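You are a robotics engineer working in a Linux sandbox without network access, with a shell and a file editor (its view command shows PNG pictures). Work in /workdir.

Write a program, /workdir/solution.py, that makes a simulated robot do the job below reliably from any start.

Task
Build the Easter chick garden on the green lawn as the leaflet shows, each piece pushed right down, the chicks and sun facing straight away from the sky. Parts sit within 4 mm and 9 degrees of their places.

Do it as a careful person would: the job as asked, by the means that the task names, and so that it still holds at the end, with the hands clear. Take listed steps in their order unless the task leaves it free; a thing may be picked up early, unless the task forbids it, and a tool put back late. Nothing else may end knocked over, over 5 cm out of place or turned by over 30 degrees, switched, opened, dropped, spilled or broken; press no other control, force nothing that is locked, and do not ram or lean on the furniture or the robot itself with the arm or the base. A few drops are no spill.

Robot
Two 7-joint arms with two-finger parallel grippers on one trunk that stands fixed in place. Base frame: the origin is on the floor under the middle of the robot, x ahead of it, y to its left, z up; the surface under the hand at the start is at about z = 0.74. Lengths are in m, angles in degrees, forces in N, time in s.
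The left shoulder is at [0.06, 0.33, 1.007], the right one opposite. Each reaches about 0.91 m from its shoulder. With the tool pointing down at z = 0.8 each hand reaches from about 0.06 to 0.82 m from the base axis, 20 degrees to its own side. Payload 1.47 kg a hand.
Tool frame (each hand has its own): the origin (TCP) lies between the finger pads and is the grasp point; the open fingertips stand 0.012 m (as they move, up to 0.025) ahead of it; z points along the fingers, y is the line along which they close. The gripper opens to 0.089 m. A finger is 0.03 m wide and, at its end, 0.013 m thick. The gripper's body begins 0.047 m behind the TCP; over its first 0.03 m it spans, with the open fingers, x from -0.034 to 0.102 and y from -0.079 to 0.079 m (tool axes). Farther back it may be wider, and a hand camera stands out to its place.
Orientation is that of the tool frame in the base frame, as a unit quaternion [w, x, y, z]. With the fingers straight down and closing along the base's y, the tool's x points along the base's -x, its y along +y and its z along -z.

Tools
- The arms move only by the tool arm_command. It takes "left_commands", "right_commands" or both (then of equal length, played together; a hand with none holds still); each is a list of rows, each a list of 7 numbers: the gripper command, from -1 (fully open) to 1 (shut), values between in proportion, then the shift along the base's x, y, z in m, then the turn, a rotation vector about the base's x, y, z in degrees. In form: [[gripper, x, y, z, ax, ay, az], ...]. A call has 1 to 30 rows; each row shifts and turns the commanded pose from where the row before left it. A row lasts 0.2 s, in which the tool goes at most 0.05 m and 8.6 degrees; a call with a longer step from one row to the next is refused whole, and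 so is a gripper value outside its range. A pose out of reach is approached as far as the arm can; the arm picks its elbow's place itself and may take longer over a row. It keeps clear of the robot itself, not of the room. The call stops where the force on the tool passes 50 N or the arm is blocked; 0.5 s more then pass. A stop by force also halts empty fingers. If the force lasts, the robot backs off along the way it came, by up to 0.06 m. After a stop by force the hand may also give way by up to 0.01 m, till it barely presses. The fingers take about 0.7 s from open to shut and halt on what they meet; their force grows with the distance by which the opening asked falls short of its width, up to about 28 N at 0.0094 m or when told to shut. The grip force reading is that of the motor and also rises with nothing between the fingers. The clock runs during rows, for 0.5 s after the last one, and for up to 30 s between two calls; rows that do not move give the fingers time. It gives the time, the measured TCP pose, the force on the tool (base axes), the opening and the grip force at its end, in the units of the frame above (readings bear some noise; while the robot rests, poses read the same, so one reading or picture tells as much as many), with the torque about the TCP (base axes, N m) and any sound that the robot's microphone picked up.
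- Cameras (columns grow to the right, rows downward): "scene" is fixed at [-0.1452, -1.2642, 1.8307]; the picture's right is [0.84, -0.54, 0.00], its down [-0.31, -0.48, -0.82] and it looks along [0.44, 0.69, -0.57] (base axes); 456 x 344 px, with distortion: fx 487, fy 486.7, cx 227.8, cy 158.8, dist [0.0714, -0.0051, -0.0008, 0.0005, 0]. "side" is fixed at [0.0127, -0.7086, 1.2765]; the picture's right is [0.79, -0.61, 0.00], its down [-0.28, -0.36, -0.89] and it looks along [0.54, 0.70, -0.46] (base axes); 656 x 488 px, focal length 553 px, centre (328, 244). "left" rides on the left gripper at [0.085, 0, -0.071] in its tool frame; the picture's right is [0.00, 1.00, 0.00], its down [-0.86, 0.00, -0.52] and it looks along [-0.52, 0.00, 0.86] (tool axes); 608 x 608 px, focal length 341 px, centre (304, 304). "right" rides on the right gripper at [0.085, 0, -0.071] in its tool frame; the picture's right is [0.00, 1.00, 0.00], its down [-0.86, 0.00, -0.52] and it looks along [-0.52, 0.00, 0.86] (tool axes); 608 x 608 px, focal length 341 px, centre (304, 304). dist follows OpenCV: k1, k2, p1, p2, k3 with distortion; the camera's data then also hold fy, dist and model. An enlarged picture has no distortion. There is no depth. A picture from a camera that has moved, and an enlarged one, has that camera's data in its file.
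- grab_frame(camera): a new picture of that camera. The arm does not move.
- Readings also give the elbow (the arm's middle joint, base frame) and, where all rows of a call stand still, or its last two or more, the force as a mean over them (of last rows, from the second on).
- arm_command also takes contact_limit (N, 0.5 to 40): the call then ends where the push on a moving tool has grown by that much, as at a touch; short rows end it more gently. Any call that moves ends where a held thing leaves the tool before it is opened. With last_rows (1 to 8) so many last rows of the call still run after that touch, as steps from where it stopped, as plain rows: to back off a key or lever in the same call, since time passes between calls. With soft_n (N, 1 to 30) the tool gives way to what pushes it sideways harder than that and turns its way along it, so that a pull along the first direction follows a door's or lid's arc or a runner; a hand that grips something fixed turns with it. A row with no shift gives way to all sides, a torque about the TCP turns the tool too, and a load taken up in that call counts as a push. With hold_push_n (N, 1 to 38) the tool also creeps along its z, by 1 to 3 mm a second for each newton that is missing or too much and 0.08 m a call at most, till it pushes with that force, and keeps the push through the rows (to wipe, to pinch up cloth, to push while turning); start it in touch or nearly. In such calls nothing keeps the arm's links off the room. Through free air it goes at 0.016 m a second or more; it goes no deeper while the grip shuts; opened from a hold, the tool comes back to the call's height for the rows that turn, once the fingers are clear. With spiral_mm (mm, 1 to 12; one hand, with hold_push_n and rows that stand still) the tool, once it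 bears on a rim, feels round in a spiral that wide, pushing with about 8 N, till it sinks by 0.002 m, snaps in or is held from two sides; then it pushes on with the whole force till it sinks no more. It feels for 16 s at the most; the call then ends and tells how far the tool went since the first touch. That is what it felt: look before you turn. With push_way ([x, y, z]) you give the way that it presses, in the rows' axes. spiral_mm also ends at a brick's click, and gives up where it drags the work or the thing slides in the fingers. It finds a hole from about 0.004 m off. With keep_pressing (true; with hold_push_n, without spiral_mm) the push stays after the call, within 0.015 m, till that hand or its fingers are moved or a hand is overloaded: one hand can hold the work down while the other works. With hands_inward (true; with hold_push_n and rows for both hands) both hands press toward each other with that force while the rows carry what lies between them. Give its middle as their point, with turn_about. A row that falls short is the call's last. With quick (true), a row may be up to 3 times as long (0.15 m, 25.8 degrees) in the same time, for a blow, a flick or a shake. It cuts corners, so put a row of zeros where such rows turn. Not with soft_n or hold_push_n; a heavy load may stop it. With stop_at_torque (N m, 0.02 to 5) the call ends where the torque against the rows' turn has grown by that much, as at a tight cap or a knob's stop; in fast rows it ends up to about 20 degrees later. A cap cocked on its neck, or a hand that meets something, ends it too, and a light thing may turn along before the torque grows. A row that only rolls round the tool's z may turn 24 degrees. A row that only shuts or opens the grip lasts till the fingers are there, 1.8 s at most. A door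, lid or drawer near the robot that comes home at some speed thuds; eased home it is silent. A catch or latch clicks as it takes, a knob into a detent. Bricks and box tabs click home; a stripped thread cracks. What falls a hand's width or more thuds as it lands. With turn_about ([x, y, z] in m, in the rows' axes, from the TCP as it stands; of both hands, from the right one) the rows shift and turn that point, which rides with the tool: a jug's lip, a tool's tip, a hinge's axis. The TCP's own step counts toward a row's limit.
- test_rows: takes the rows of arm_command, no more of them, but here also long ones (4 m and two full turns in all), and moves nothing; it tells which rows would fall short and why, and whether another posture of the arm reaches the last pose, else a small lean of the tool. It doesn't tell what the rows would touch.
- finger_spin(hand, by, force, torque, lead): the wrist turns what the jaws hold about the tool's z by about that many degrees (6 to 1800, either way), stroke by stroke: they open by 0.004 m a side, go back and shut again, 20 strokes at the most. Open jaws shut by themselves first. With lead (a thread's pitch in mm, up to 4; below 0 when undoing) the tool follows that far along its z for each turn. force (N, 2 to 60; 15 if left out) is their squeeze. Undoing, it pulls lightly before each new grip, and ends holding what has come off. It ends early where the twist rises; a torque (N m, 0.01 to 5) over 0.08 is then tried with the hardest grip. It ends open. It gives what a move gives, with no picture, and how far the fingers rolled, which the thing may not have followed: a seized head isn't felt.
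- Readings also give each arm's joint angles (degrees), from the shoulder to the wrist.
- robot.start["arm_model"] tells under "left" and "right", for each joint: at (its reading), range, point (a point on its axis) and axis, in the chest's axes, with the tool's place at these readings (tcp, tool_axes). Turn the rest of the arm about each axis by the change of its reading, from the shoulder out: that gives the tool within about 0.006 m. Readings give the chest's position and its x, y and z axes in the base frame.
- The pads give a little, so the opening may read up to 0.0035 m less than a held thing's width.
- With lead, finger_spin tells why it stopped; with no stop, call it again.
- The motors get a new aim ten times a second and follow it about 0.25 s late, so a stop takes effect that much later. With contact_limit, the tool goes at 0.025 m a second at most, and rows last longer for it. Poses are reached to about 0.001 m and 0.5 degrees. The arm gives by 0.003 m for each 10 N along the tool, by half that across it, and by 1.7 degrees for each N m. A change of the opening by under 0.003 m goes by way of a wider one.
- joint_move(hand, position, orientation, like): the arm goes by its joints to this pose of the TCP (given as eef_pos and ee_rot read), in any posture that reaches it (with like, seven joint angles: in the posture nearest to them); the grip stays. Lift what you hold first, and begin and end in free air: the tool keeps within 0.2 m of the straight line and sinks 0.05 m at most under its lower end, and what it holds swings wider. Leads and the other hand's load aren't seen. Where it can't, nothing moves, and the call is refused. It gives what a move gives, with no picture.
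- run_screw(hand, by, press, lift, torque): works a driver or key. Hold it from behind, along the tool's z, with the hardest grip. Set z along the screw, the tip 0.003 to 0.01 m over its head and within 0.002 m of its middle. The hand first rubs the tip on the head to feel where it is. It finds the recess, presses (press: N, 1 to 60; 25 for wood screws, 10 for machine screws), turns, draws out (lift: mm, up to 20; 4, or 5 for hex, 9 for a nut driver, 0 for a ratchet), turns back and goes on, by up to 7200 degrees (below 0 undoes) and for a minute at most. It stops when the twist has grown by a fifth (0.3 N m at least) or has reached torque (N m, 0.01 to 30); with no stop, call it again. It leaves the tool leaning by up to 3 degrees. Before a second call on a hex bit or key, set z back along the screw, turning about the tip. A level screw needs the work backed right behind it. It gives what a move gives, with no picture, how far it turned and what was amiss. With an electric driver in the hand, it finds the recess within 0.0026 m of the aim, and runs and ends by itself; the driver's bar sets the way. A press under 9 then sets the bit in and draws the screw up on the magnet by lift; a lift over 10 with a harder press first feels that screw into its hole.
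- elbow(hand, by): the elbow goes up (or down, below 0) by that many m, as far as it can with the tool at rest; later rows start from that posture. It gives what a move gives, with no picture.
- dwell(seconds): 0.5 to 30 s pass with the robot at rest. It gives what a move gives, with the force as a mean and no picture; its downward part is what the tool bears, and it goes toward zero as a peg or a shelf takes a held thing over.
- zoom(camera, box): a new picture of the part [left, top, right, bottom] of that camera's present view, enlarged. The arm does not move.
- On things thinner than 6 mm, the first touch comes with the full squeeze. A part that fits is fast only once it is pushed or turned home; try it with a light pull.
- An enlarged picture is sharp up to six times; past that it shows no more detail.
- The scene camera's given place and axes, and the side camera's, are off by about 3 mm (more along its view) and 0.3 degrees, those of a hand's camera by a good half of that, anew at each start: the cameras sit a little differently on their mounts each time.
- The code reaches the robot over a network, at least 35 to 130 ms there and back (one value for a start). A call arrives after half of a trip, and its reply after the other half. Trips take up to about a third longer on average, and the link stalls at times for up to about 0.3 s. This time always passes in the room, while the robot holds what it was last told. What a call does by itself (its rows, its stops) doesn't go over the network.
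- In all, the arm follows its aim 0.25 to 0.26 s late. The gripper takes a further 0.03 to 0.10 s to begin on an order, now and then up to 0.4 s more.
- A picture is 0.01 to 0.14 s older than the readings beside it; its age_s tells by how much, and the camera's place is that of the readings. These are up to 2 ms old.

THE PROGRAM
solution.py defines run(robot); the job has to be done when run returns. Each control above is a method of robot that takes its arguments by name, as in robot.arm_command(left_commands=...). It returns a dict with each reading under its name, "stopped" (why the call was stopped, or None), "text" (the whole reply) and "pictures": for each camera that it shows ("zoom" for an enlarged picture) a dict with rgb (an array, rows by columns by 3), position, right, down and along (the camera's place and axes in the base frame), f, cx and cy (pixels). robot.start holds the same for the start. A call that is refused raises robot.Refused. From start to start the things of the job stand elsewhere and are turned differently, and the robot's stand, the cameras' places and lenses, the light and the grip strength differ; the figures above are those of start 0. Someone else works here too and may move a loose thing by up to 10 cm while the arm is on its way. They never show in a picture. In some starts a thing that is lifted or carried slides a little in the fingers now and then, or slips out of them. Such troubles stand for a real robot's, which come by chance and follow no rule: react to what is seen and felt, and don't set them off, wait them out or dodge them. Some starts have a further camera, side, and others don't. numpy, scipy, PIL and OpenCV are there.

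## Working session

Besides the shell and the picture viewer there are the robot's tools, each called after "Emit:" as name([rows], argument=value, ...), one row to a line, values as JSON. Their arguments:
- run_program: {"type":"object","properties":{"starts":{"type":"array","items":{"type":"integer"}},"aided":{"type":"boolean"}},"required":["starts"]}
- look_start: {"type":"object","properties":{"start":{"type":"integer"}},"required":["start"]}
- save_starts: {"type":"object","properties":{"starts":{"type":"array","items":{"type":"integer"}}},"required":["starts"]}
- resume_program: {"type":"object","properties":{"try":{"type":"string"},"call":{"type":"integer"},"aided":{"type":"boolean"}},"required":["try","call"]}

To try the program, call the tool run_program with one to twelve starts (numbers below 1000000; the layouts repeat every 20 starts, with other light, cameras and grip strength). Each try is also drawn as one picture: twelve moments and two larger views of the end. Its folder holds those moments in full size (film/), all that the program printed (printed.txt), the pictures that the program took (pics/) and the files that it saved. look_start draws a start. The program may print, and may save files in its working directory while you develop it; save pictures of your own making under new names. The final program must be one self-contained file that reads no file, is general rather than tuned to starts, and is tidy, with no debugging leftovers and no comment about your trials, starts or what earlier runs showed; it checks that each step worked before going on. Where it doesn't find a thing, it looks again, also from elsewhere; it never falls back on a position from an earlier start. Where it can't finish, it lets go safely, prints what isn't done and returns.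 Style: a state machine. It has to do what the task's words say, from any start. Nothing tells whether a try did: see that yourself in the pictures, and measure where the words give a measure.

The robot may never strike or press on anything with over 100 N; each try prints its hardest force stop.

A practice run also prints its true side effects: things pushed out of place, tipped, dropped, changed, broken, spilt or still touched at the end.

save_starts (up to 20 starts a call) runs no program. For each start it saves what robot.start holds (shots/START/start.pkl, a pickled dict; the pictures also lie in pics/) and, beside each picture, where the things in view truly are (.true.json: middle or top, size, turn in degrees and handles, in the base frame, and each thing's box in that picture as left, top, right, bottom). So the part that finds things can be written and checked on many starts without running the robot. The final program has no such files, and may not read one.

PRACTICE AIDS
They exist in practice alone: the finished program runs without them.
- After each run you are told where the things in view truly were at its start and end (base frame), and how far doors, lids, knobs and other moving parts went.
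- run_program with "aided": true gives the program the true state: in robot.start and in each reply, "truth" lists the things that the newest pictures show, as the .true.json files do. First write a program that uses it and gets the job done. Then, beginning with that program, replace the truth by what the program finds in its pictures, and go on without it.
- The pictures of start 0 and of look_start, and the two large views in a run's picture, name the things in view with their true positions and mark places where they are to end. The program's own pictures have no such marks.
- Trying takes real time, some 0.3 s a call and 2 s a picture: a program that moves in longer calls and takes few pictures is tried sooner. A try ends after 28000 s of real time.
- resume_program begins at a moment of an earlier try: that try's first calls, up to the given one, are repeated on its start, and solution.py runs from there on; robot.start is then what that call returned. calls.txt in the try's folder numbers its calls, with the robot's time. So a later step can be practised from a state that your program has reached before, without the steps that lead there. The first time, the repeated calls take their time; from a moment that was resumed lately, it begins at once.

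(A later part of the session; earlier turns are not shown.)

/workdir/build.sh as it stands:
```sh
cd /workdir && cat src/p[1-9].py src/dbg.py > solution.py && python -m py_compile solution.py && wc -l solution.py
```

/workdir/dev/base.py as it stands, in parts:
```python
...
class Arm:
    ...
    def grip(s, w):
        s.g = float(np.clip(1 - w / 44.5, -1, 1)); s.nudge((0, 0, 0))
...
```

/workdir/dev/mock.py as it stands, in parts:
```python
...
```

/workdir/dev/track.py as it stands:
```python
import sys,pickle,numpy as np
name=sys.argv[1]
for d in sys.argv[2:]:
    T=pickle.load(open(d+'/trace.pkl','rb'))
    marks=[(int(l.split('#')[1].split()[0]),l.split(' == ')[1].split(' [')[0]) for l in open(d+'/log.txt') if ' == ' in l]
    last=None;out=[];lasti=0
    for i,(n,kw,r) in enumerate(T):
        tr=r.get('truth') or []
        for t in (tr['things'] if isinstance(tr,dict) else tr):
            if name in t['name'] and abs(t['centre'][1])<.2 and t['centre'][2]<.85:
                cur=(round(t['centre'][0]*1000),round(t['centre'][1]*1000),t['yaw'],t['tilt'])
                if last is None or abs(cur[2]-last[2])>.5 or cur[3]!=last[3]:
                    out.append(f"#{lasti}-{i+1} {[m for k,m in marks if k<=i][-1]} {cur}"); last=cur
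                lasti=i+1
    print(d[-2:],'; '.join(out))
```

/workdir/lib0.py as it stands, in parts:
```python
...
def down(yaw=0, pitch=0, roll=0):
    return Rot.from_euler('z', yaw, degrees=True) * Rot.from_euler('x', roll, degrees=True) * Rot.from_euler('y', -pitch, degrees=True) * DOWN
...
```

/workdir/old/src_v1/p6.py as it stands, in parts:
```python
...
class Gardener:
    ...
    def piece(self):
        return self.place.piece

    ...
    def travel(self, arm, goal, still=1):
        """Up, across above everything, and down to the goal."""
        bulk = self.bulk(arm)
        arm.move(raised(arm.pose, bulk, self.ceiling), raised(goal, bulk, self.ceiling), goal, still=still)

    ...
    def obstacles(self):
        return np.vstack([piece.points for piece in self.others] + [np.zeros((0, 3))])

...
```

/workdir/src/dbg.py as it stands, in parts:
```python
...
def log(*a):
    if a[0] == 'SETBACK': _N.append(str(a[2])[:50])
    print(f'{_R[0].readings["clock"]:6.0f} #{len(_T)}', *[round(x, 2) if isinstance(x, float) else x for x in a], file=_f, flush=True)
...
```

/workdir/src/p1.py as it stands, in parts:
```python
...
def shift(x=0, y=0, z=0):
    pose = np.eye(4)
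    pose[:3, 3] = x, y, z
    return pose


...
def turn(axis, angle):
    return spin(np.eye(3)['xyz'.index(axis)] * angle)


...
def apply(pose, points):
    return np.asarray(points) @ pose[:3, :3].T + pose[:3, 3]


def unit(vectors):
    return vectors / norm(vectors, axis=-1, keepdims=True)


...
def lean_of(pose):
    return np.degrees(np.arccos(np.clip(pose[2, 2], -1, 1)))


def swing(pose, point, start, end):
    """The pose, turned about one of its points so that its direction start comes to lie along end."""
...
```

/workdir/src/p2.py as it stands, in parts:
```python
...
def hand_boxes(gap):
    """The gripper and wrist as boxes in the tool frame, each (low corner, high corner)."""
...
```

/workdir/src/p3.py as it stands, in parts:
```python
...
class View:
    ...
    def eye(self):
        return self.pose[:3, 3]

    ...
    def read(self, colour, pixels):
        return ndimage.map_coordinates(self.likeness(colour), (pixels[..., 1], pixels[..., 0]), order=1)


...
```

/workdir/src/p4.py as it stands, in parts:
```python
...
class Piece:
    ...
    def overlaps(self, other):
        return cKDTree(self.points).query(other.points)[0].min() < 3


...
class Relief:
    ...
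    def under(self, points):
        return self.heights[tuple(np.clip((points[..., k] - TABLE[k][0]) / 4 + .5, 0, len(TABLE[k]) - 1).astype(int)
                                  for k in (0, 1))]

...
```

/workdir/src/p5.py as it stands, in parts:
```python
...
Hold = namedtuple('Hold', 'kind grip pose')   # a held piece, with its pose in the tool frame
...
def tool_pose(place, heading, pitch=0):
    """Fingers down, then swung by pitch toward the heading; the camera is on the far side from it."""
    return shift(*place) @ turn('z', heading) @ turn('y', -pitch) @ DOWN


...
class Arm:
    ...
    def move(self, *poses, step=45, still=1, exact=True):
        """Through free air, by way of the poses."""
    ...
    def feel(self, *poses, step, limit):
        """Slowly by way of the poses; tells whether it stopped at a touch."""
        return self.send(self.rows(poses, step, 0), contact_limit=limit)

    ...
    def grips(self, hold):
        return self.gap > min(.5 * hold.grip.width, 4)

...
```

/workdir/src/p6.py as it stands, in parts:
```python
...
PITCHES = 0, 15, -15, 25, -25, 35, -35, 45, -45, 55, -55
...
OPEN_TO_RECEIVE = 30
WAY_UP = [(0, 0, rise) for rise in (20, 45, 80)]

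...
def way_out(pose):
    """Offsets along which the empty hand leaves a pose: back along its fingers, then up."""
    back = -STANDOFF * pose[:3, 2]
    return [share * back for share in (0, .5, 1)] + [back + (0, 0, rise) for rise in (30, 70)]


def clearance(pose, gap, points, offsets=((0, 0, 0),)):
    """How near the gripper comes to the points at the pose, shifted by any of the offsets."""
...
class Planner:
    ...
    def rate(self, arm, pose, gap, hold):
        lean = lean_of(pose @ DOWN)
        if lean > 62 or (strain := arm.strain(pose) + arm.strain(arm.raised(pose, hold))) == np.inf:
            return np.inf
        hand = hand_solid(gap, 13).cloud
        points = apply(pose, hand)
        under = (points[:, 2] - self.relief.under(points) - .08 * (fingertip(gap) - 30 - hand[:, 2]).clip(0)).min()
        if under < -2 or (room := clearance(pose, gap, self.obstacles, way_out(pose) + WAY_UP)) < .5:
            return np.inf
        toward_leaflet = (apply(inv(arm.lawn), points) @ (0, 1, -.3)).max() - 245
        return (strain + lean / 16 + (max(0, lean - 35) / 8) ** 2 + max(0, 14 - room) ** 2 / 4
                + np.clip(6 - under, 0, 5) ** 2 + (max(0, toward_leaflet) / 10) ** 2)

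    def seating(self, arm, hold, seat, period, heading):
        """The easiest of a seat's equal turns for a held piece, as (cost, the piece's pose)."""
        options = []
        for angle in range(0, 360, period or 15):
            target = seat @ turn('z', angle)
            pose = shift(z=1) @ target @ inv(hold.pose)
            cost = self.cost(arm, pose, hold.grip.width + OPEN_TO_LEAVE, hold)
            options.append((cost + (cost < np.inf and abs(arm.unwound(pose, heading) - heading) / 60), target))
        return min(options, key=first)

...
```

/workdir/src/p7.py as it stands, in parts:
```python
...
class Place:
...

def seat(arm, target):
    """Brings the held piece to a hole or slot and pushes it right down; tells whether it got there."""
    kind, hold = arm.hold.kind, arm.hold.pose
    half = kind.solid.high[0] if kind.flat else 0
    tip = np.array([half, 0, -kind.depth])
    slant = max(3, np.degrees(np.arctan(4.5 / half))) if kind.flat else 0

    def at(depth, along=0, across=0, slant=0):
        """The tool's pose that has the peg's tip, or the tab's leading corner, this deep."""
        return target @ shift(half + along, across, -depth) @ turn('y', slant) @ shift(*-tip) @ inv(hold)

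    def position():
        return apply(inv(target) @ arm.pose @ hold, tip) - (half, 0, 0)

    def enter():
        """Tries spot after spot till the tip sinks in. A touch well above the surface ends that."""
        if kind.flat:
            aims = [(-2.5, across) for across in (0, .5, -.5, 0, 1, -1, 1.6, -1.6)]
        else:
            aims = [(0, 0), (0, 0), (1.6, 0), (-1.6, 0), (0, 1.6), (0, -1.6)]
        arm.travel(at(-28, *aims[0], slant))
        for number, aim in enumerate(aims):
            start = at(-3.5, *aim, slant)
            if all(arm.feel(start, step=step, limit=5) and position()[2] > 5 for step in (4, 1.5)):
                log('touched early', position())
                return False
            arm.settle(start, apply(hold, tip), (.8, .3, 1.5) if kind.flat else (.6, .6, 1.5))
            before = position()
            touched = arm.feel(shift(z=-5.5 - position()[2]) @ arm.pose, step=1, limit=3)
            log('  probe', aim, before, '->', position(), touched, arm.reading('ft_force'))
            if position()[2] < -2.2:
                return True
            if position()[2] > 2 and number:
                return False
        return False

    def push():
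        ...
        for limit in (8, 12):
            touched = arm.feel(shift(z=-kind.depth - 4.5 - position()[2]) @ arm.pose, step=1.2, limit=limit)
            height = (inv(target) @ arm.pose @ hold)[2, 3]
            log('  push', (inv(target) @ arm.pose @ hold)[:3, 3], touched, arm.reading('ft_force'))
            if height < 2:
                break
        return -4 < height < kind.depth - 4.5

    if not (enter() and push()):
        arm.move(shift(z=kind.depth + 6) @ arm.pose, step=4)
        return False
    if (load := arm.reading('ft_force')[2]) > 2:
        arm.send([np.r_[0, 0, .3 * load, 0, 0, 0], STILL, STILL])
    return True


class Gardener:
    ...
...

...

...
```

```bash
    def piece(self):
        return self.place.piece

    @property
    def helper(self):
        return self.arms[self.arm is self.arms[0]]

    def others(self, place):
        return [other.piece for other in self.places if other is not place]

    def planner(self):
        return Planner(self.arms, self.place, self.others(self.place), self.relief)

    def turn_to(self, piece):
        """Gives the work to the arm on the piece's side, with the other one out of its way."""
        self.arm = self.arms[int(piece.middle[1] < self.arm.lawn[1, 3])]
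        self.helper.park()

    def show(self, heading):
        """The helper's picture of the held piece, in the working hand's tool frame."""
        arm, solid = self.arm, self.place.kind.solid
        arm.travel(shift(z=5) @ arm.raised(tool_pose((STATION, 30 * arm.side, arm.ceiling + 65), heading)), still=3)
        view = self.helper.look(apply(arm.pose @ arm.hold.pose, solid.middle), solid.radius + 20)
        view.pose = inv(arm.pose) @ view.pose
        view.screens = [(arm.shape[0], np.eye(4))]
        return view

    def judge(self, place, views):
        """A place's piece as the working arm's views show it, and whether it sits right."""
        kind, target = place.kind, self.arm.lawn @ place.pose
        attitudes = np.array([target @ yaw for yaw in yaws(kind, 0 if kind.flat else 180)])
        voted = attitudes[vote(kind.solid, views, attitudes, floor=0).argmax()]
        starts = [target] + [voted] * (abs(wrap(yaw_of(inv(target) @ voted), kind.period or 360)) > 8)
        found = max((match(kind, start, views, self.others(place), (1, 1, 3, 2, 2, 10)) for start in starts),
                    key=lambda piece: piece.support)
        error = inv(target) @ found.pose
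        right = (found.support > .25 and norm(error[:2, 3]) < 3.5 and error[2, 3] < 2.8 and lean_of(error) < 6.5
                 and abs(wrap(yaw_of(error), kind.period or 360)) < 4.5)
        log('check' if right else 'FAULT', kind.name, len(views), error[:3, 3], rotvec(error), round(found.support, 2), truth(found))
        if not right: save(kind, found.pose, views)
        return found, right

    def examine(self, place):
        """A close look from all sides decides whether a place is done."""
        self.turn_to(place.piece)
        views = self.arm.look_round(place.piece.middle, place.kind.solid.radius + 25)
        place.done = self.judge(place, views)[1]
        if not place.done:
            place.piece.support = 0

    # ---- states

    def survey(self):
        """Finds the lawn, calibrates both hand cameras on its holes and finds the pieces."""
        views, pieces = [], []
        for arm in self.arms:
            arm.park()
        for arm in self.arms:
            for x, y in ((530, 0), (530, 150), (530, -150), (620, 0), (450, 0)):
                own = arm.look_from(np.array([x, y * arm.side, TABLE_HEIGHT + LAWN_HEIGHT]), [(20, 70)], 320)
                if own and (lawn := match_lawn(own[0])) is not None:
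                    break
            else:
                raise Setback('the lawn was not found')
            own += arm.look_over(lawn[:3, 3])
            lawn, mount, misfit = calibrate(own, lawn)
            log('lawn', arm.name, lawn[:3, 3], rotvec(turn('z', 90) @ lawn), mount[:3, 3], rotvec(mount), round(misfit, 3), len(own))
            if misfit > .3:
                raise Setback('the lawn could not be measured')
            arm.lawn, arm.mount = lawn, mount
            views += own
        level = np.mean([arm.lawn[2, 3] for arm in self.arms]) - LAWN_HEIGHT + TRAY_HEIGHT
        for kind in (SKY, BODY, HEAD, SUN, NEST, EGG, WICKET, RED, PURPLE, PINK, PANEL):
            pieces += search(kind, views, level, pieces, sum(place.kind is kind for place in self.places))
        log('found', len(pieces), [(p.kind.name[:9], *p.pose[:3, 3].round().astype(int).tolist(), round(yaw_of(p.pose))) for p in pieces])
        if not pieces:
            raise Setback('no piece was found')
        self.relief = Relief(self.arm.lawn, views, pieces)
        for place in self.places:
            target = self.arm.lawn @ place.pose
            place.piece = min((piece for piece in pieces if piece.kind is place.kind),
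                              key=lambda piece: norm(piece.middle - target[:3, 3]), default=Piece(place.kind, target))
            pieces = [piece for piece in pieces if piece is not place.piece]
        return self.choose

    def choose(self):
        """Turns to a piece that has to be looked for, else to the next place in the leaflet's order."""
        left = [place for place in self.places if not place.done and place.tries < MAX_TRIES]
        lost = [place for place in left if place.piece.support < SEEN]
        ready = [place for place in left if all(other.done for other in self.places if place.rests_on(other))]
        if not lost + ready:
            return self.review
        self.place = (lost + ready)[0]
        log('==', self.place.kind.name, self.place.pose[:3, 3], 'lost' if lost else '', self.place.tries)
        return self.find if lost else self.pick

    def find(self):
        """Looks for the piece round where it was last known, then all over the table."""
        piece, others = self.piece, self.others(self.place)
        self.place.tries += .5
        for everywhere in (False, True):
            if everywhere:
                self.arm.park()
                views = [view for arm in self.arms for view in arm.look_over(arm.lawn[:3, 3])]
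                hint = seek(Piece(piece.kind, self.arm.lawn), 500, views, others, self.relief)
            else:
                self.turn_to(piece)
                spot = np.r_[piece.middle[:2], self.relief.under(piece.middle) + 20]
                hint = seek(piece, 110, self.arm.look_round(spot, 170), others, self.relief)
            if hint.support < SEEN / 2:
                continue
            self.turn_to(hint)
            views = self.arm.look_round(hint.middle, piece.kind.solid.radius + 35)
            found = seek(hint, 30, views, others, self.relief)
            save(piece.kind, found.pose, views)
            dump(self, views)
            log('found', found.middle, 'up', found.pose[:3, 2], 'front', -found.pose[:3, 1], found.support, truth(found))
            if found.support > .25:
                hover = (found.points[:, 2] - self.relief.under(found.points)).min()
                piece.pose = shift(z=-hover * (abs(hover) < 3 and not found.standing)) @ found.pose
                piece.support = found.support
                return self.choose
        self.place.tries += 2
        raise Setback(f'the {piece.kind.name} was not found')

    def pick(self):
        """Takes the piece, with the arm and the grasp that suit the rest of its way best."""
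        piece, kind = self.piece, self.place.kind
        self.place.tries += 1
        if lean_of(piece.pose) < 5:
            piece.pose = upright(piece.pose, kind.grips[0].point)
        planner, best = self.planner(), (np.inf, None, None)
        for arm in (self.arm, self.helper):
            if arm.side * (piece.middle[1] - arm.lawn[1, 3]) > -LAWN_SIZE[0] / 2 - 30:
                cost, grasp = planner.picking(arm, best[0] - 3)
                best = (cost, grasp, arm) if grasp else best
        cost, grasp, arm = best
        if grasp is None:
            piece.support = 0
            raise Setback(f'there is no room to grasp the {kind.name}')
        self.arm, goal = arm, piece.pose @ inv(grasp.hold.pose)
        standoff = goal @ shift(z=-STANDOFF)
        self.helper.take_post()
        arm.set_opening(grasp.opening)
        arm.travel(arm.raised(shift(z=20) @ standoff), still=3)
        view = arm.look(piece.middle, kind.solid.radius + 25)
        seen = match(kind, piece.pose, [view], self.others(self.place), (1, 1, .05, .1, .1, 1))
        log('pick', arm.name, 'cost', cost, grasp.cost, 'heading', arm.heading, 'lean', lean_of(goal @ DOWN), grasp.hold.grip, grasp.grounded, 'seen', view.shows(piece.middle), (inv(piece.pose) @ seen.pose)[:3, 3], seen.support)
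        if piece.standing and view.shows(piece.middle) and seen.support < SEEN and self.place.tries < 3:
            piece.support = 0
            return self.choose
        piece.support, support = 0, piece.support
        arm.move(standoff)
        arm.settle(standoff, (0, 0, GRASP_DEPTH), (1.5, 1, 3))
        above = shift(z=3 * grasp.grounded) @ goal
        if all(arm.feel(above, step=step, limit=6) and not arm.is_at(above) for step in (5, 2)):
            raise Setback('the fingers met something on the way down')
        arm.settle(above, (0, 0, GRASP_DEPTH), (1, .6, 1))
        if grasp.grounded:
            advance = (fingertip(grasp.hold.grip.width) - fingertip(grasp.opening)) * -goal[2, 2]
            touched = arm.feel(shift(z=-advance - 7) @ arm.pose, step=.8, limit=3)
            log('  ground', touched, (arm.pose - goal)[2, 3] + advance, advance, arm.reading('ft_force'))
            arm.send([np.r_[0, 0, advance - .5, 0, 0, 0], STILL])
            log('  backed', (arm.pose - goal)[2, 3], arm.reading('ft_force'))
        arm.take(grasp.hold._replace(pose=inv(arm.pose) @ piece.pose))
        piece.support, self.attempts, self.doubt = support, 0, not piece.standing
        arm.move(shift(z=kind.depth + 6) @ arm.pose, step=4, still=0)
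        return self.carry

    def carry(self):
        """Decides where the held piece goes next."""
        arm, planner, options = self.arm, self.planner(), [(1000, None, self.put_down)]
        if self.attempts < 4:
            options.append((*planner.placing(arm, arm.hold, arm.heading), self.insert))
        if self.attempts < 6 and min(options, key=first)[0] > 45:
            options.append((*planner.parking(arm, arm.hold, arm.heading), self.restore))
            if self.attempts < 2:
                options.append((*planner.passing(arm, arm.hold), self.hand_over))
        cost, self.plan, state = min(options, key=first)
        log('carry', state.__name__, [round(float(o[0]), 1) for o in options], self.doubt)
        return self.inspect if self.doubt and state in (self.insert, self.restore) else state

    def inspect(self):
        """Measures, from two sides with the helper's camera, how the piece sits in the fingers."""
        arm, (kind, grip, guess) = self.arm, self.arm.hold

        def bother(heading):
            front = tool_pose((0, 0, 0), heading)[:3, :3] @ guess[:3, :3] @ (0, -1, 0)
            return abs(heading - arm.heading) + (400 * front[1] * arm.side if kind.period == 360 else 0)

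        self.helper.take_post()
        middle = min(np.array([90, 180, 270]) * arm.side, key=bother)
        headings = sorted((middle - 45, middle + 45), key=lambda heading: abs(heading - arm.heading))
        views = [self.show(heading) for heading in headings]
        attitudes = [shift(z=GRASP_DEPTH) @ turn('y', angle) @ shift(z=-GRASP_DEPTH) @ guess
                     for angle in span(45, min(4, 250 / norm(kind.solid.high)))]
        offsets = grid(span(21, 1.5), [0], span(21, 1.5))
        votes, which = best_vote(kind.solid, views, attitudes, offsets)
        starts = [guess, shift(*offsets[votes.argmax()]) @ attitudes[which[votes.argmax()]]]
        if kind.flat and grip.width < THIN:
            freedom = 5, .02, 5, .02, 10, .02
        else:
            freedom = 5, 5, 5, 10, 10, 10 if kind.period else .1
            starts.append(climb(kind.solid, views, np.array(starts * 4), (6, 6, 6, 25, 25, 25))[0])
        pose, support = max((fit(kind.solid, start, views, [], freedom) for start in starts), key=lambda f: f[1])
        change = inv(guess) @ pose
        log('held', change[:3, 3], rotvec(change), round(support, 2), 'gap', arm.gap)
        save(kind, pose, views)
        if support > SURE:
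            arm.hold, self.doubt = arm.hold._replace(pose=pose), False
        else:
            self.attempts += 3
        return self.carry

    def insert(self):
        """Seats the piece in its place."""
        return self.check if self.leave_in(self.plan) else self.carry

    def restore(self):
        """Seats the piece in its tray again."""
        return self.choose if self.leave_in(self.plan) else self.carry

    def leave_in(self, target):
        if not seat(self.arm, target):
            self.attempts, self.doubt = self.attempts + 1, True
            return False
        self.piece.pose = target
        self.arm.let_go()
        return True

    def hand_over(self):
        """The other hand takes the piece by its faces."""
        giver, taker, (give, hold) = self.arm, self.helper, self.plan
        between = giver.hold.pose @ inv(hold.pose)
        self.attempts, self.doubt = self.attempts + 1, True
        taker.set_opening(OPEN_TO_RECEIVE)
        taker.travel(give @ between @ shift(z=-130))
        giver.travel(give, still=2)
        goal = giver.pose @ between
        taker.move(goal @ shift(z=-STANDOFF), step=20)
        log('hand over', giver.reading('joint angles'), taker.reading('joint angles'), hold.grip, giver.gap)
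        try:
            if all(taker.feel(goal, step=step, limit=5) and not taker.is_at(goal) for step in (5, 2)):
                raise Setback('the fingers met something at the hand-over')
            taker.settle(goal, (0, 0, GRASP_DEPTH), (1.5, .7, 1.5))
            taker.take(hold._replace(pose=inv(taker.pose) @ giver.pose @ giver.hold.pose))
        except Setback:
            taker.let_go()
            taker.move(taker.pose @ shift(z=-80))
            raise
        self.arm = taker
        giver.let_go()
        giver.move(giver.pose @ shift(z=-80))
        giver.take_post()
        return self.carry

    def put_down(self):
        """Lays the piece down in the open, with its top toward the robot, to be taken anew."""
        arm, hold = self.arm, self.arm.hold
        planner, options = self.planner(), []
        spot = self.relief.open_spot(planner.obstacles, np.array([STATION, 150 * arm.side]))
        for heading in range(0, 360, 15):
            pose = tool_pose((0, 0, 0), heading)
            points = apply(pose @ hold.pose, hold.kind.solid.corners)
            lowest = min(points[:, 2].min(), -fingertip(hold.grip.width))
            pose = shift(*spot - np.r_[points.mean(0)[:2], lowest]) @ pose
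            cost = planner.cost(arm, shift(z=3) @ pose, hold.grip.width + OPEN_TO_LEAVE, hold)
            options.append((min(cost, 1000) + 20 * (pose @ hold.pose)[0, 2], pose))
        pose = min(options, key=first)[1]
        arm.travel(shift(z=30) @ pose, exact=False)
        arm.feel(shift(z=-4) @ pose, step=2, limit=4)
        self.piece.pose, self.piece.support = arm.pose @ hold.pose, 0
        arm.let_go()
        return self.choose

    def check(self):
        """Both cameras look at the piece that has just been seated."""
        arm, helper, piece = self.arm, self.helper, self.piece
        arm.travel(arm.raised(shift(z=30) @ arm.pose), still=3)
        views = [each.look(piece.middle, piece.kind.solid.radius + 25) for each in (arm, helper)]
        views[1].pose = arm.lawn @ inv(helper.lawn) @ views[1].pose
        views[1].screens.append(arm.shape)
        self.place.done = all(view.shows(piece.middle) for view in views) and self.judge(self.place, views)[1]
        if not self.place.done:
            self.examine(self.place)
        return self.choose

    def review(self):
        """Looks the whole garden over; what has been disturbed is done again."""
        self.helper.park()
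        views = self.arm.look_from(self.arm.lawn[:3, 3] + (0, 0, 20), ((10, 40), (60, 55), (10, 75)), 330, 190)
        doubtful = [place for place in self.places if place.done and not self.judge(place, views)[1]]
        for place in doubtful:
            self.examine(place)
        if any(not place.done and place.tries < MAX_TRIES for place in doubtful):
            return self.choose
        for arm in self.arms:
            arm.park()
        return None

    def recover(self):
        """Gets the hands clear after a setback. A piece that has left the fingers has to be looked for."""
        arm, hold = self.arm, self.arm.hold
        if hold:
            self.piece.pose, arm.hold = arm.pose @ hold.pose, None
            arm.send([STILL] * 3)
            log('gap', arm.gap, 'at', arm.pose[:3, 3])
            if arm.grips(hold):
                arm.hold, self.attempts, self.doubt = hold, self.attempts + 2, True
                arm.move(shift(z=hold.kind.depth + 6) @ arm.pose, step=4, exact=False)
                self.helper.take_post()
                return self.carry
            self.piece.support = 0
        if not arm.is_at(arm.raised(arm.pose)):
            arm.let_go()
        return self.choose if self.relief else self.survey

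    def give_up(self):
        """Sets down whatever is held where it is, and lifts the hands."""
        for arm in self.arms:
            with suppress(Setback, self.robot.Refused):
                if arm.hold:
                    arm.feel(shift(z=arm.lawn[2, 3] - LAWN_HEIGHT - arm.pose[2, 3]) @ arm.pose, step=4, limit=4)
            with suppress(Setback, self.robot.Refused):
                arm.let_go()
                arm.park()


def run(robot):
    Gardener(robot).run()
EOF
python - <<'EOF'
p=open('/workdir/src/p1.py').read()
p=p.replace("from collections import namedtuple\n","from collections import namedtuple\nfrom contextlib import suppress\n")
p=p.replace("from functools import cached_property, lru_cache\n","from functools import cached_property, lru_cache\nfrom operator import itemgetter\n")
p=p.replace("from scipy.spatial.transform import Rotation\n","from scipy.spatial.transform import Rotation\n\nfirst = itemgetter(0)\n")
p=p.replace('''def span(half, step):''','''def upright(pose, point):
    return swing(pose, point, (0, 0, 1), (0, 0, 1))


def span(half, step):''')
open('/workdir/src/p1.py','w').write(p)
p=open('/workdir/src/p2.py').read()
p=p.replace('''Grip = namedtuple('Grip', 'point axis width')   # where the fingers close, along what, and on how much
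''','''Grip = namedtuple('Grip', 'point axis width')   # where the fingers close, along what, and on how much
THIN = 10                                       # what is thinner lies flat against the pads
''')
open('/workdir/src/p2.py','w').write(p)
p=open('/workdir/src/p5.py').read()
p=p.replace("for first in range(0, len(rows), 30):","for start in range(0, len(rows), 30):").replace("rows[first:first + 30]","rows[start:start + 30]")
open('/workdir/src/p5.py','w').write(p)
EOF
cat > dev/mock.py <<'EOF'
import sys,pickle,numpy as np,os,time
os.chdir('/tmp'); sys.path.insert(0,'/workdir'); sys.path.insert(0,'/workdir/dev')
import solution as S
from solution import *
class R:
    def __init__(s):
        s.start=pickle.load(open('/workdir/shots/0/start.pkl','rb'))
r=R(); S._R.append(Link(r)); g=Gardener(r)
def P_(x, y, yaw): return shift(x, y, 768) @ turn('z', yaw)
TRUE = [(SKY, P_(580, 367, 0)), (SUN, P_(710, 215, -90)), (WICKET, P_(639, 215, -90)), (NEST, P_(550, 212, -90)), (EGG, P_(460, 212, -90))] + [(PANEL, P_(x, y, 0)) for x in (505, 655) for y in (276, 321)] \
  + [(c, P_(x, -405, -90)) for c, x in zip((RED,PURPLE,PURPLE,RED,PINK), (456, 518, 580, 642, 704))] + [(BODY, P_(x, -262, a - 90)) for x, a in ((470, 20), (570, -35), (670, 10))] + [(HEAD, P_(x, -340, a - 90)) for x, a in ((470, -30), (570, 15), (670, -50))]
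L=shift(545,-25,781)@turn('z',-90)
for a in g.arms: a.lawn=L
rel=Relief.__new__(Relief); rel.cells=c=grid(*TABLE,[768]); h=np.full(len(c),741.)
h[(c[:,0]>420)&(c[:,0]<740)&(((c[:,1]>190)&(c[:,1]<390))|((c[:,1]>-440)&(c[:,1]<-215)))]=768
h[(abs(apply(inv(L),c)[:,:2])<LAWN_SIZE/2).all(1)]=781; rel.heights=h.reshape(len(TABLE[0]),-1); g.relief=rel
pieces=[Piece(k,T,1,T) for k,T in TRUE]
for p in g.places:
    p.piece=min((q for q in pieces if q.kind is p.kind),key=lambda q:norm(q.middle-(L@p.pose)[:3,3])); pieces.remove(p.piece)
def plan(p):
    g.place=p; t0=time.time(); pl=g.planner(); best=(np.inf,None,None)
    for arm in g.arms:
        if arm.side*(p.piece.middle[1]+25)>-190:
            cost,gr=pl.picking(arm,best[0]-3); best=(cost,gr,arm) if gr else best
    cost,gr,arm=best
    if not gr: return f'{p.kind.name:13s} NO GRASP {time.time()-t0:.1f}s', 'none'
    G=p.piece.pose@inv(gr.hold.pose); h=arm.unwound(G,90*arm.side); w=gr.hold.grip.width
    o=[(*pl.placing(arm,gr.hold,h),'insert'),(1000,None,'down')]
    if o[0][0]>45: o+=[(*pl.parking(arm,gr.hold,h),'park'),(*pl.passing(arm,gr.hold),'pass')]
    c,T,what=min(o,key=first)
    s=f"{p.kind.name:13s} {arm.name:5s} from {G[:2,3].round()} w {w} gc {gr.cost:.1f} gr {int(gr.grounded)} lean {lean_of(G@DOWN):3.0f} pick {h:5.0f} room {clearance(G,gr.opening,pl.obstacles,way_out(G)+WAY_UP):4.1f} {what} {c:.1f}"
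    if what in('insert','park'):
        T=T@inv(gr.hold.pose); s+=f" place {arm.unwound(T,h):5.0f} lean {lean_of(T@DOWN):3.0f} room {clearance(T,w+12,pl.obstacles,way_out(T)+WAY_UP):4.1f}"
    if what=='pass':
        gv,tk=T; tp=gv@gr.hold.pose@inv(tk.pose); s+=f" give {gv[:3,3].round()} h {yaw_of(gv@DOWN):.0f} l {lean_of(gv@DOWN):.0f} take {tp[:3,3].round()} h {yaw_of(tp@DOWN):.0f} l {lean_of(tp@DOWN):.0f} {gr.hold.grip.point} {tk.grip.point}"
    return s+f" cost {cost:.1f} {time.time()-t0:.1f}s", what
if __name__=='__main__':
    for p in g.places:
        print(plan(p)[0]); p.piece.pose=L@p.pose
EOF
python - <<'EOF'
p=open('/workdir/src/dbg.py').read()
p=p.replace("for p in g.pieces]","for p in g.others(g.place) if p.support >= SEEN]")
open('/workdir/src/dbg.py','w').write(p)
EOF
sh build.sh && python dev/mock.py
```

```text
1632 solution.py
nest          left  from [550. 212.] w 50 gc 0.5 gr 0 lean   0 pick    90 room 16.0 insert 2.5 place    90 lean   0 room 100.0 cost 2.9 2.3s
egg           left  from [460. 212.] w 30 gc 0.0 gr 0 lean   0 pick    90 room 46.5 insert 10.8 place    90 lean   0 room  7.4 cost 10.8 4.4s
sun           left  from [710. 225.] w 8 gc 0.0 gr 0 lean  45 pick    90 room 33.8 insert 4.4 place    90 lean  45 room 78.5 cost 14.8 0.2s
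sky           left  from [572. 367.] w 5 gc 0.0 gr 0 lean  35 pick   180 room 50.1 insert 4.6 place    90 lean  35 room 47.3 cost 7.2 0.2s
red tulip     right from [ 636. -405.] w 22 gc 0.0 gr 0 lean  25 pick  -180 room 31.8 insert 1.6 place  -180 lean  25 room 16.5 cost 3.6 3.1s
purple tulip  right from [ 576. -405.] w 22 gc 0.0 gr 0 lean  15 pick  -180 room 25.2 insert 7.7 place  -180 lean  15 room  8.8 cost 9.1 5.0s
pink tulip    right from [ 697. -401.] w 22 gc 0.0 gr 0 lean  35 pick  -210 room 38.0 insert 27.3 place  -210 lean  35 room  3.2 cost 30.1 5.1s
purple tulip  right from [ 518. -405.] w 22 gc 0.0 gr 0 lean   0 pick   -90 room 18.2 insert 0.0 place   -90 lean   0 room 51.4 cost 0.0 0.5s
red tulip     right from [ 456. -405.] w 22 gc 0.0 gr 0 lean   0 pick   -90 room 37.3 insert 0.0 place   -90 lean   0 room 37.0 cost 0.0 0.5s
chick body    right from [ 570. -262.] w 46 gc 0.3 gr 0 lean   0 pick   -35 room 23.4 insert 0.6 place     0 lean   0 room 25.4 cost 1.1 0.1s
chick body    right from [ 464. -264.] w 46 gc 0.3 gr 0 lean  25 pick  -160 room 19.9 insert 2.0 place  -180 lean  25 room 12.9 cost 4.2 0.3s
chick body    right from [ 670. -262.] w 46 gc 0.3 gr 0 lean   0 pick  -170 room 18.3 insert 0.2 place  -180 lean   0 room 16.5 cost 0.9 0.1s
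chick head    right from [ 570. -340.] w 31 gc 0.0 gr 0 lean   0 pick  -150 room 57.7 insert 0.2 place  -165 lean   0 room 14.5 cost 0.6 0.2s
chick head    right from [ 470. -340.] w 31 gc 0.0 gr 0 lean   0 pick   -45 room 100.0 insert 0.5 place   -15 lean   0 room 14.4 cost 0.7 0.2s
chick head    right from [ 670. -340.] w 31 gc 0.0 gr 0 lean   0 pick   -65 room 79.6 insert 0.8 place   -15 lean   0 room 14.4 cost 1.0 0.2s
wicket        left  from [639. 215.] w 3 gc 0.0 gr 0 lean   0 pick   270 room 43.5 insert 6.0 place   270 lean   0 room  8.3 cost 6.9 0.5s
fence panel   left  from [505. 276.] w 3 gc 0.0 gr 0 lean   0 pick   180 room 16.6 insert 2.0 place    90 lean   0 room 12.6 cost 2.4 0.2s
fence panel   left  from [505. 321.] w 3 gc 0.0 gr 0 lean   0 pick   180 room 69.7 insert 1.8 place    90 lean   0 room 12.8 cost 2.3 0.2s
fence panel   left  from [655. 276.] w 3 gc 0.0 gr 0 lean   0 pick   180 room 16.6 insert 0.0 place   180 lean   0 room 17.2 cost 0.5 0.1s
fence panel   left  from [649. 321.] w 3 gc 0.0 gr 0 lean  25 pick   180 room 100.0 insert 1.6 place   180 lean  25 room 22.8 cost 3.6 0.2s
```

```bash
cd /workdir; python - <<'EOF'
p=open('src/p6.py').read()
p=p.replace('''        if under < -2 or (room := clearance(pose, gap, self.obstacles, way_out(pose) + WAY_UP)) < .5:
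            return np.inf
''','''        if under < -2:
            return np.inf
        room = min(clearance(pose, gap, self.obstacles, way_out(pose)),
                   clearance(pose, hold.grip.width, self.obstacles, WAY_UP))
        if room < .5:
            return np.inf
''')
p=p.replace("WAY_UP = [(0, 0, rise) for rise in (20, 45, 80)]","WAY_UP = [(0, 0, rise) for rise in (20, 45, 80)]          # offsets along which the loaded hand comes and goes")
open('src/p6.py','w').write(p)
EOF
sh build.sh; cat > dev/m2.py <<'EOF'
from mock import *
for i,p in enumerate(g.places):
    if i in (1,5,6):
        g.place=p; pl=g.planner(); arm=g.arms[1]; T=L@p.pose; k=p.kind; w=k.grips[0].width
        print(k.name)
        for pitch in PITCHES:
            row=[]
            for h in range(0,360,15):
                G=tool_pose(apply(T,k.grips[0].point),h,pitch)@shift(z=-14)
                c=pl.rate(arm,G,w+12,Hold(k,k.grips[0],inv(G)@T))
                row.append(f"{clearance(G,w+12,pl.obstacles,way_out(G)):2.0f}/{clearance(G,w,pl.obstacles,WAY_UP):<2.0f}"+(f'={c:<3.0f}') if c<np.inf else '    .    ')
            print(f'{pitch:3d}',''.join(row))
    p.piece.pose=L@p.pose
EOF
cd dev; python m2.py
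```

```text
1636 solution.py
egg
  0  7/26=11  7/26=12  7/26=17  7/26=15  7/26=11  7/26=11  7/26=11  7/26=11  7/26=11  7/26=11  7/26=11  7/26=11  7/26=11  7/26=11  7/26=11  7/26=11  7/26=11  7/26=11  7/26=11  7/26=11  7/26=11  7/26=11  7/26=11  7/26=11 
 15  4/23=26  4/23=34  4/23=39  4/23=36  4/23=32  4/23=27  4/23=25  4/23=27  4/23=27  4/23=28  4/23=33  4/23=38     .        .        .        .        .     4/23=38  4/23=31  4/23=29  4/23=27  4/23=26  4/23=27  4/23=27 
-15     .        .        .        .        .     4/23=38  4/23=31  4/23=29  4/23=27  4/23=26  4/23=27  4/23=27  4/23=25  4/23=27  4/23=27  4/23=26  4/23=27  4/23=27  4/23=25  4/23=27  4/23=27  4/23=28  4/23=33  4/23=38 
 25  3/21=39  2/21=47  2/21=55  2/21=54  2/21=48  2/21=40  3/21=34  2/21=40  2/21=39  2/21=45     .        .        .        .        .        .        .        .        .     2/21=42  2/21=39  2/21=40  2/21=39  2/21=38 
-25     .        .        .        .        .        .        .     2/21=42  2/21=39  2/21=40  2/21=39  2/21=38  3/21=34  2/21=36  2/21=39  2/21=40  2/21=39  2/21=36  3/21=34  2/21=40  2/21=39  2/21=45     .        .    
 35     .     1/19=61  1/19=64     .        .     1/19=53     .     1/19=46     .     2/19=48     .        .        .        .        .        .        .        .        .     1/19=56  1/19=47  1/19=43     .     1/19=50 
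-35     .        .        .        .        .        .        .     1/19=56  1/19=47  1/19=43     .     1/19=46     .     1/19=46  1/19=44     .        .     1/19=46     .     1/19=46     .     2/19=48     .        .    
 45     .        .        .        .        .     1/18=60     .     1/18=49     .        .        .        .        .        .        .        .        .        .        .        .        .        .        .     1/18=56 
-45     .        .        .        .        .        .        .        .        .        .        .     1/18=49     .        .        .        .        .     1/18=49     .     1/18=49     .        .        .        .    
 55     .        .        .        .        .        .        .        .        .        .        .        .        .        .        .        .        .        .        .        .        .        .        .        .    
-55     .        .        .        .        .        .        .        .        .        .        .        .        .        .        .        .        .        .        .        .        .        .        .        .    
purple tulip
  0  8/8 =19     .        .        .        .        .        .        .        .        .        .        .        .        .        .        .        .        .        .        .        .        .        .        .    
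 15  9/15=8   8/12=15     .        .        .        .        .        .        .        .        .        .        .        .        .        .        .        .        .        .        .        .     3/5 =33  8/11=11 
-15     .        .        .        .        .        .        .        .        .        .     3/5 =33  8/11=11  9/15=8   8/12=10     .        .        .        .        .        .        .        .        .        .    
 25  9/14=12  8/11=20  7/9 =30     .        .        .        .        .        .        .        .        .        .        .        .        .        .        .        .        .        .        .     6/8 =17  7/11=13 
-25     .        .        .        .        .        .        .        .        .        .     6/8 =17  7/11=13  9/14=8   8/11=11  7/9 =15     .        .        .        .        .        .        .        .        .    
 35  9/14=16  6/10=32  7/8 =35     .        .        .        .        .        .        .        .        .        .        .        .        .        .        .        .        .        .     3/6 =35  5/8 =24  6/10=21 
-35     .        .        .        .        .        .        .        .        .     3/6 =35  5/8 =24  6/10=19  9/14=9   6/10=19  7/8 =16     .        .        .        .        .        .        .        .        .    
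 45  9/15=22  2/11=57  4/8 =51     .        .        .        .        .        .        .        .        .        .        .        .        .        .        .        .        .        .        .        .     4/11=36 
-45     .        .        .        .        .        .        .        .        .        .        .     4/11=30  9/15=11  2/11=40  4/8 =29     .        .        .        .        .        .        .        .        .    
 55     .        .        .        .        .        .        .        .        .        .        .        .        .        .        .        .        .        .        .        .        .        .        .        .    
-55     .        .        .        .        .        .        .        .        .        .        .     3/12=42  9/15=16     .        .     5/4 =36     .        .        .        .        .        .        .        .    
pink tulip
  0     .        .        .        .        .        .        .        .        .        .        .        .        .        .        .        .        .        .        .        .        .        .        .        .    
 15     .        .        .        .        .        .        .        .        .        .        .        .        .        .        .        .        .        .        .        .        .        .     2/4 =39  5/4 =24 
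-15     .        .        .        .        .        .        .        .        .        .     2/4 =39  5/4 =24     .        .        .        .        .        .        .        .        .        .        .        .    
 25  5/3 =38     .        .        .        .        .        .        .        .        .        .        .        .        .        .        .        .        .        .        .        .        .     8/4 =28 11/4 =26 
-25     .        .        .        .        .        .        .        .        .        .     8/4 =28 11/4 =25  5/3 =30     .        .        .        .        .        .        .        .        .        .        .    
 35 11/4 =36     .        .        .        .        .        .        .        .        .        .        .        .        .        .        .        .        .        .        .        .        .     7/5 =25  6/5 =30 
-35     .        .        .        .        .        .        .        .        .        .     7/5 =25  6/5 =25 11/4 =25     .        .        .        .        .        .        .        .        .        .        .    
 45 13/5 =41  3/2 =64     .        .        .        .        .        .        .        .        .        .        .        .        .        .        .        .        .        .        .     1/5 =45  3/5 =35  3/5 =43 
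-45     .        .        .        .        .        .        .        .        .     1/5 =45  3/5 =32  3/5 =34 13/5 =26  3/2 =43     .        .        .        .        .        .        .        .        .        .    
 55     .        .        .        .        .        .        .        .        .        .        .        .        .        .        .        .        .        .        .        .        .        .        .        .    
-55     .        .        .        .        .        .        .        .        .     4/5 =35     .        .    12/5 =30  7/2 =44     .        .        .        .        .        .        .        .        .        .    
```

```bash
cd /workdir; python dev/track.py sun runs/013_start{28,29,30,31,32,33,34,35,36,37,38,39} | cut -c1-300; grep -h -A9 "== pink" runs/013_start{29,28}/log.txt; cat > dev/m2.py <<'EOF'
from mock import *
for i,p in enumerate(g.places):
    if i in (6,):
        g.place=p; pl=g.planner(); arm=g.arms[1]; T=L@p.pose; k=p.kind; w=k.grips[0].width
        for h,pitch in ((150,-35),(180,-35),(165,-25),(180,-45)):
            G=tool_pose(apply(T,k.grips[0].point),h,pitch)@shift(z=-14)
            for rise in (0,10,20,30,45,60,80,110):
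                loc=apply(inv(shift(z=rise)@G),pl.obstacles); B=hand_boxes(22)[:,:,None]
                d=norm(np.maximum(B[:,0]-loc,loc-B[:,1]).clip(0),axis=2); b,j=np.unravel_index(d.argmin(),d.shape)
                print(h,pitch,rise,'box',b,round(d.min(),1),apply(inv(L),pl.obstacles[j]))
    p.piece.pose=L@p.pose
EOF
cd dev; python m2.py
```

```text
28 #0-102 sun left (613, -133, -90.0, 0)
29 #0-104 sun left (612, -133, -90.0, 0); #204-205 pink tulip right (612, -131, -91.0, 1); #207-208 pink tulip right (613, -132, -91.0, 0); #211-212 pink tulip right (613, -132, -101.0, 0)
30 #0-104 sun left (613, -133, -90.0, 0)
31 #0-97 sun left (613, -132, -90.0, 0)
32 #0-111 sun left (614, -133, -90.0, 0)
33 #0-108 sun left (613, -133, -90.0, 0); #217-218 pink tulip right (613, -133, -92.0, 0); #253-254 red tulip right (613, -133, -93.0, 0); #261-262 red tulip right (613, -133, -92.0, 0); #398-399 chick head right (613, -133, -93.0, 0); #440-441 wicket left (613, -133, -92.0, 0)
34 #0-102 sun left (613, -133, -90.0, 0); #208-209 pink tulip right (613, -133, -97.0, 0); #601-602 fence panel left (613, -132, -96.0, 0); #602-603 fence panel left (613, -132, -97.0, 0); #637-638 fence panel left (613, -132, -96.0, 0)
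35 #0-97 sun left (613, -133, -90.0, 0); #203-204 pink tulip right (613, -133, -97.0, 0); #409-410 wicket left (613, -133, -96.0, 0)
36 #0-100 sun left (613, -133, -90.0, 0); #203-204 pink tulip right (613, -133, -92.0, 0); #480-481 fence panel left (613, -132, -91.0, 0); #504-505 fence panel left (613, -132, -92.0, 0)
37 #0-101 sun left (614, -133, -90.0, 0)
38 #0-96 sun left (613, -132, -91.0, 0); #499-500 fence panel left (613, -132, -90.0, 0)
39 #0-95 sun left (613, -133, -90.0, 0); #405-406 wicket left (614, -133, -89.0, 0)
   418 #193 == pink tulip right [55. 60.  0.]
   426 #195 pick 240 -35 cost 34.6 0.0 seen [-0.   0.7  0. ] -0.0 0.72
   432 #199 gap 22.1 force [0.0, 0.0, 0.3]
   443 #204 held [-0.1  0.6  1.7] [ 0.   0.4 -0. ] 0.88 gap 22.1
   443 #204 insert cost 39.0 heading 150
   456 #208   probe (0, 0) [ 0.3 -0.4  3.9] -> [ 0.4  0.6 -3.7] False [0.1, 0.8, 0.8]
   459 #209   push [0.5 0.1 1. ] True [-0.1, 0.3, 0.5]
   464 #214 check pink tulip [0.  0.  0.1] [-0.2  0.4 -0. ] 0.65 true [-0.8 -0.4  0.9] yaw -89 tilt 0
   464 #214 == purple tulip right [-112.  -60.    0.]
   472 #216 pick 270 0 cost 0.0 0.0 seen [ 0.2  0.3 -0. ] 0.0 0.71
--
   405 #190 == pink tulip right [55. 60.  0.]
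   413 #192 pick 240 -35 cost 28.9 0.0 seen [-0.1  0.6  0. ] -0.0 0.74
   421 #198 gap 22.4 force [0.6, 1.0, -0.5]
   432 #203 held [0.1 1.3 1.2] [ 0.5  0.2 -0. ] 0.86 gap 22.4
   432 #203 insert cost 26.8 heading 150
   444 #207   probe (0, 0) [ 0.6 -0.2  2.6] -> [ 0.7  0.3 -5.1] False [0.9, 0.6, -0.7]
   447 #208   push [ 0.5  0.4 -0.3] True [0.7, 0.7, 1.2]
   452 #213 check pink tulip [ 0.3 -0.4 -0. ] [ 0.6  0.5 -0. ] 0.49 true [-0.2  0.  -0.1] yaw -70 tilt 0
   452 #213 == purple tulip right [-112.  -60.    0.]
   460 #215 pick 270 0 cost 0.0 0.0 seen [ 0.2  0.7 -0. ] -0.0 0.72
150 -35 0 box 4 9.1 [ 1.5 54.  50.5]
150 -35 10 box 0 11.1 [49.6 95.5 58.6]
150 -35 20 box 0 11.2 [49.6 95.5 58.6]
150 -35 30 box 1 8.4 [83.3 67.  85.8]
150 -35 45 box 1 4.5 [83.3 67.  85.8]
150 -35 60 box 1 2.4 [ 79.5  67.  100. ]
150 -35 80 box 1 8.9 [ 83.3  67.  114.2]
150 -35 110 box 1 30.0 [ 93.8  67.  124.7]
180 -35 0 box 5 11.6 [93.8 67.  75.3]
180 -35 10 box 5 8.6 [96.5 64.  84.2]
180 -35 20 box 5 8.6 [89.5 64.  94. ]
180 -35 30 box 3 6.4 [83.3 67.  85.8]
180 -35 45 box 3 4.4 [ 79.5  67.  100. ]
180 -35 60 box 3 1.9 [ 79.5  67.  100. ]
180 -35 80 box 3 7.9 [ 83.3  67.  114.2]
180 -35 110 box 1 27.0 [ 93.8  67.  124.7]
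165 -25 0 box 0 12.6 [41.7 95.5 40.7]
165 -25 10 box 0 12.9 [42.5 95.5 47. ]
165 -25 20 box 1 10.1 [83.3 67.  85.8]
165 -25 30 box 1 8.3 [83.3 67.  85.8]
165 -25 45 box 1 4.4 [ 79.5  67.  100. ]
165 -25 60 box 1 4.4 [ 79.5  67.  100. ]
165 -25 80 box 1 8.7 [ 83.3  67.  114.2]
165 -25 110 box 1 28.7 [ 93.8  67.  124.7]
180 -45 0 box 0 16.4 [42.5 95.5 47. ]
180 -45 10 box 5 13.9 [96.5 64.  84.2]
180 -45 20 box 1 11.8 [83.3 67.  85.8]
180 -45 30 box 3 7.1 [83.3 67.  85.8]
180 -45 45 box 3 4.7 [83.3 67.  85.8]
180 -45 60 box 3 2.5 [ 79.5  67.  100. ]
180 -45 80 box 3 7.8 [ 83.3  67.  114.2]
180 -45 110 box 1 25.2 [ 83.3  67.  114.2]
```

```bash
cd /workdir; python - <<'EOF'
p=open('src/p6.py').read()
p=p.replace('''WAY_UP = [(0, 0, rise) for rise in (20, 45, 80)]          # offsets along which the loaded hand comes and goes
''','''LIFT, HOVER = 28, 44                     # a piece rises straight by the first, and may swerve by the second
''')
p=p.replace('''        room = min(clearance(pose, gap, self.obstacles, way_out(pose)),
                   clearance(pose, hold.grip.width, self.obstacles, WAY_UP))
        if room < .5:
            return np.inf
''','''        room = clearance(pose, gap, self.obstacles, way_out(pose))
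        if room < .5 or (room := min(room, self.ascent(pose, hold)[0])) < .5:
            return np.inf
''')
p=p.replace('''    def seating(self''','''    def ascent(self, pose, hold):
        """The loaded hand's roomiest way up from a pose, as (its room, the offset at which it hovers)."""
        best = -1, None
        for swerve in [(0, 0)] + ([] if hold.kind.flat else [12 * turn('z', a)[:2, 0] for a in range(0, 360, 45)]):
            offsets = [(0, 0, LIFT / 2), (0, 0, LIFT)] + [(*swerve, HOVER + rise) for rise in (0, 16, 36)]
            best = max(best, (clearance(pose, hold.grip.width, self.obstacles, offsets) - any(swerve), offsets[2]),
                       key=first)
            if best[0] > 9:
                break
        return best

    def seating(self''')
open('src/p6.py','w').write(p)
p=open('src/p7.py').read()
p=p.replace('''def seat(arm, target):
    """Brings the held piece to a hole or slot and pushes it right down; tells whether it got there."""''','''def seat(arm, target, hover):
    """Brings the held piece by way of the hover offset to a hole or slot and pushes it right down.

    Tells whether it got there.
    """''')
p=p.replace('''        if kind.flat:
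            aims = [(-2.5, across) for across in (0, .5, -.5, 0, 1, -1, 1.6, -1.6)]
        else:
            aims = [(0, 0), (0, 0), (1.6, 0), (-1.6, 0), (0, 1.6), (0, -1.6)]
        arm.travel(at(-28, *aims[0], slant))
        for number, aim in enumerate(aims):
            start = at(-3.5, *aim, slant)
            if all(arm.feel(start, step=step, limit=5) and position()[2] > 5 for step in (4, 1.5)):
                log('touched early', position())
                return False
''','''        arm.travel(above)
        if arm.feel(at(kind.depth - LIFT, *aims[0], slant), step=5, limit=8) and position()[2] > LIFT:
            log('touched very early', position())
            return False
        for number, aim in enumerate(aims):
            start = at(-3.5, *aim, slant)
            if all(arm.feel(start, step=step, limit=5) and position()[2] > 5 for step in (4, 1.5)):
                log('touched early', position())
                return False
''')
p=p.replace('''    if not (enter() and push()):
        arm.move(shift(z=kind.depth + 6) @ arm.pose, step=4)
        return False
''','''    if kind.flat:
        aims = [(-2.5, across) for across in (0, .5, -.5, 0, 1, -1, 1.6, -1.6)]
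    else:
        aims = [(0, 0), (0, 0), (1.6, 0), (-1.6, 0), (0, 1.6), (0, -1.6)]
    above = shift(*hover) @ at(kind.depth, *aims[0], slant)
    if not (enter() and push()):
        arm.move(shift(z=max(0, LIFT - kind.depth - position()[2])) @ arm.pose, above, step=4)
        return False
''')
p=p.replace('''        arm.move(shift(z=kind.depth + 6) @ arm.pose, step=4, still=0)
        return self.carry''','''        hover = planner.ascent(goal, arm.hold)[1]
        arm.move(shift(z=LIFT) @ arm.pose, shift(*hover) @ arm.pose, step=4, still=0)
        return self.carry''')
p=p.replace('''        if not seat(self.arm, target):
''','''        hold = self.arm.hold
        if not seat(self.arm, target, self.planner().ascent(target @ inv(hold.pose), hold)[1]):
''')
p=p.replace("arm.move(shift(z=hold.kind.depth + 6) @ arm.pose, step=4, exact=False)","arm.move(shift(z=LIFT) @ arm.pose, step=4, exact=False)")
open('src/p7.py','w').write(p)
EOF
sh build.sh; cat > dev/m3.py <<'EOF'
from mock import *
from collections import Counter
rng=np.random.default_rng(int(sys.argv[1]))
def rest(k):
    s=k.solid; vols=[h.volume for h in s.hulls]; com=np.average([p.mean(0) for p in s.parts],axis=0,weights=vols)
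    d=unit(rng.normal(size=3))
    for sc in np.geomspace(.2,.001,60):
        c=unit(d+sc*rng.normal(size=(20,3))); c[0]=d; d=c[((s.corners-com)@c.T).max(0).argmin()]
    T=turn('z',rng.uniform(0,360))@swing(np.eye(4),(0,0,0),d,(0,0,-1)); return shift(*-apply(T,s.middle)[:2],-apply(T,s.corners)[:,2].min())@T
cnt=Counter()
for i,p in enumerate(g.places):
    home=p.piece.pose
    for rep in range(int(sys.argv[2])):
        for tr in range(200):
            xy=home[:2,3]+rng.uniform(0,1)*((L@p.pose)[:2,3]-home[:2,3])+rng.normal(size=2)*25
            T=shift(*xy)@rest(p.kind); pts=apply(T,p.kind.solid.cloud); T=shift(z=(rel.under(pts)-pts[:,2]).max())@T; q=Piece(p.kind,T,1)
            if not any(q.overlaps(o) for o in g.others(p)) and np.ptp(rel.under(pts))==0: break
        p.piece.pose=T; s,what=plan(p); cnt[what]+=1; print(f'lean {lean_of(T):3.0f}',s,flush=True)
    p.piece.pose=L@p.pose
print(cnt)
EOF
cd dev; python mock.py | sed -n 5,8p; (timeout 550 python m3.py 0 1 > /tmp/o0 &  timeout 550 python m3.py 1 1 > /tmp/o1; wait); cat /tmp/o0 /tmp/o1
```

```text
1655 solution.pyTraceback (most recent call last):
  File "/workdir/dev/mock.py", line 39, in <module>
    print(plan(p)[0]); p.piece.pose=L@p.pose
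          ~~~~^^^
  File "/workdir/dev/mock.py", line 31, in plan
    s=f"{p.kind.name:13s} {arm.name:5s} from {G[:2,3].round()} w {w} gc {gr.cost:.1f} gr {int(gr.grounded)} lean {lean_of(G@DOWN):3.0f} pick {h:5.0f} room {clearance(G,gr.opening,pl.obstacles,way_out(G)+WAY_UP):4.1f} {what} {c:.1f}"
                                                                                                                                                                                                           ^^^^^^
NameError: name 'WAY_UP' is not defined
Traceback (most recent call last):
  File "/workdir/dev/m3.py", line 18, in <module>
    p.piece.pose=T; s,what=plan(p); cnt[what]+=1; print(f'lean {lean_of(T):3.0f}',s,flush=True)
                           ~~~~^^^
  File "/workdir/dev/mock.py", line 31, in plan
    s=f"{p.kind.name:13s} {arm.name:5s} from {G[:2,3].round()} w {w} gc {gr.cost:.1f} gr {int(gr.grounded)} lean {lean_of(G@DOWN):3.0f} pick {h:5.0f} room {clearance(G,gr.opening,pl.obstacles,way_out(G)+WAY_UP):4.1f} {what} {c:.1f}"
                                                                                                                                                                                                           ^^^^^^
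NameError: name 'WAY_UP' is not defined
Traceback (most recent call last):
  File "/workdir/dev/m3.py", line 18, in <module>
    p.piece.pose=T; s,what=plan(p); cnt[what]+=1; print(f'lean {lean_of(T):3.0f}',s,flush=True)
                           ~~~~^^^
  File "/workdir/dev/mock.py", line 31, in plan
    s=f"{p.kind.name:13s} {arm.name:5s} from {G[:2,3].round()} w {w} gc {gr.cost:.1f} gr {int(gr.grounded)} lean {lean_of(G@DOWN):3.0f} pick {h:5.0f} room {clearance(G,gr.opening,pl.obstacles,way_out(G)+WAY_UP):4.1f} {what} {c:.1f}"
                                                                                                                                                                                                           ^^^^^^
NameError: name 'WAY_UP' is not defined
```

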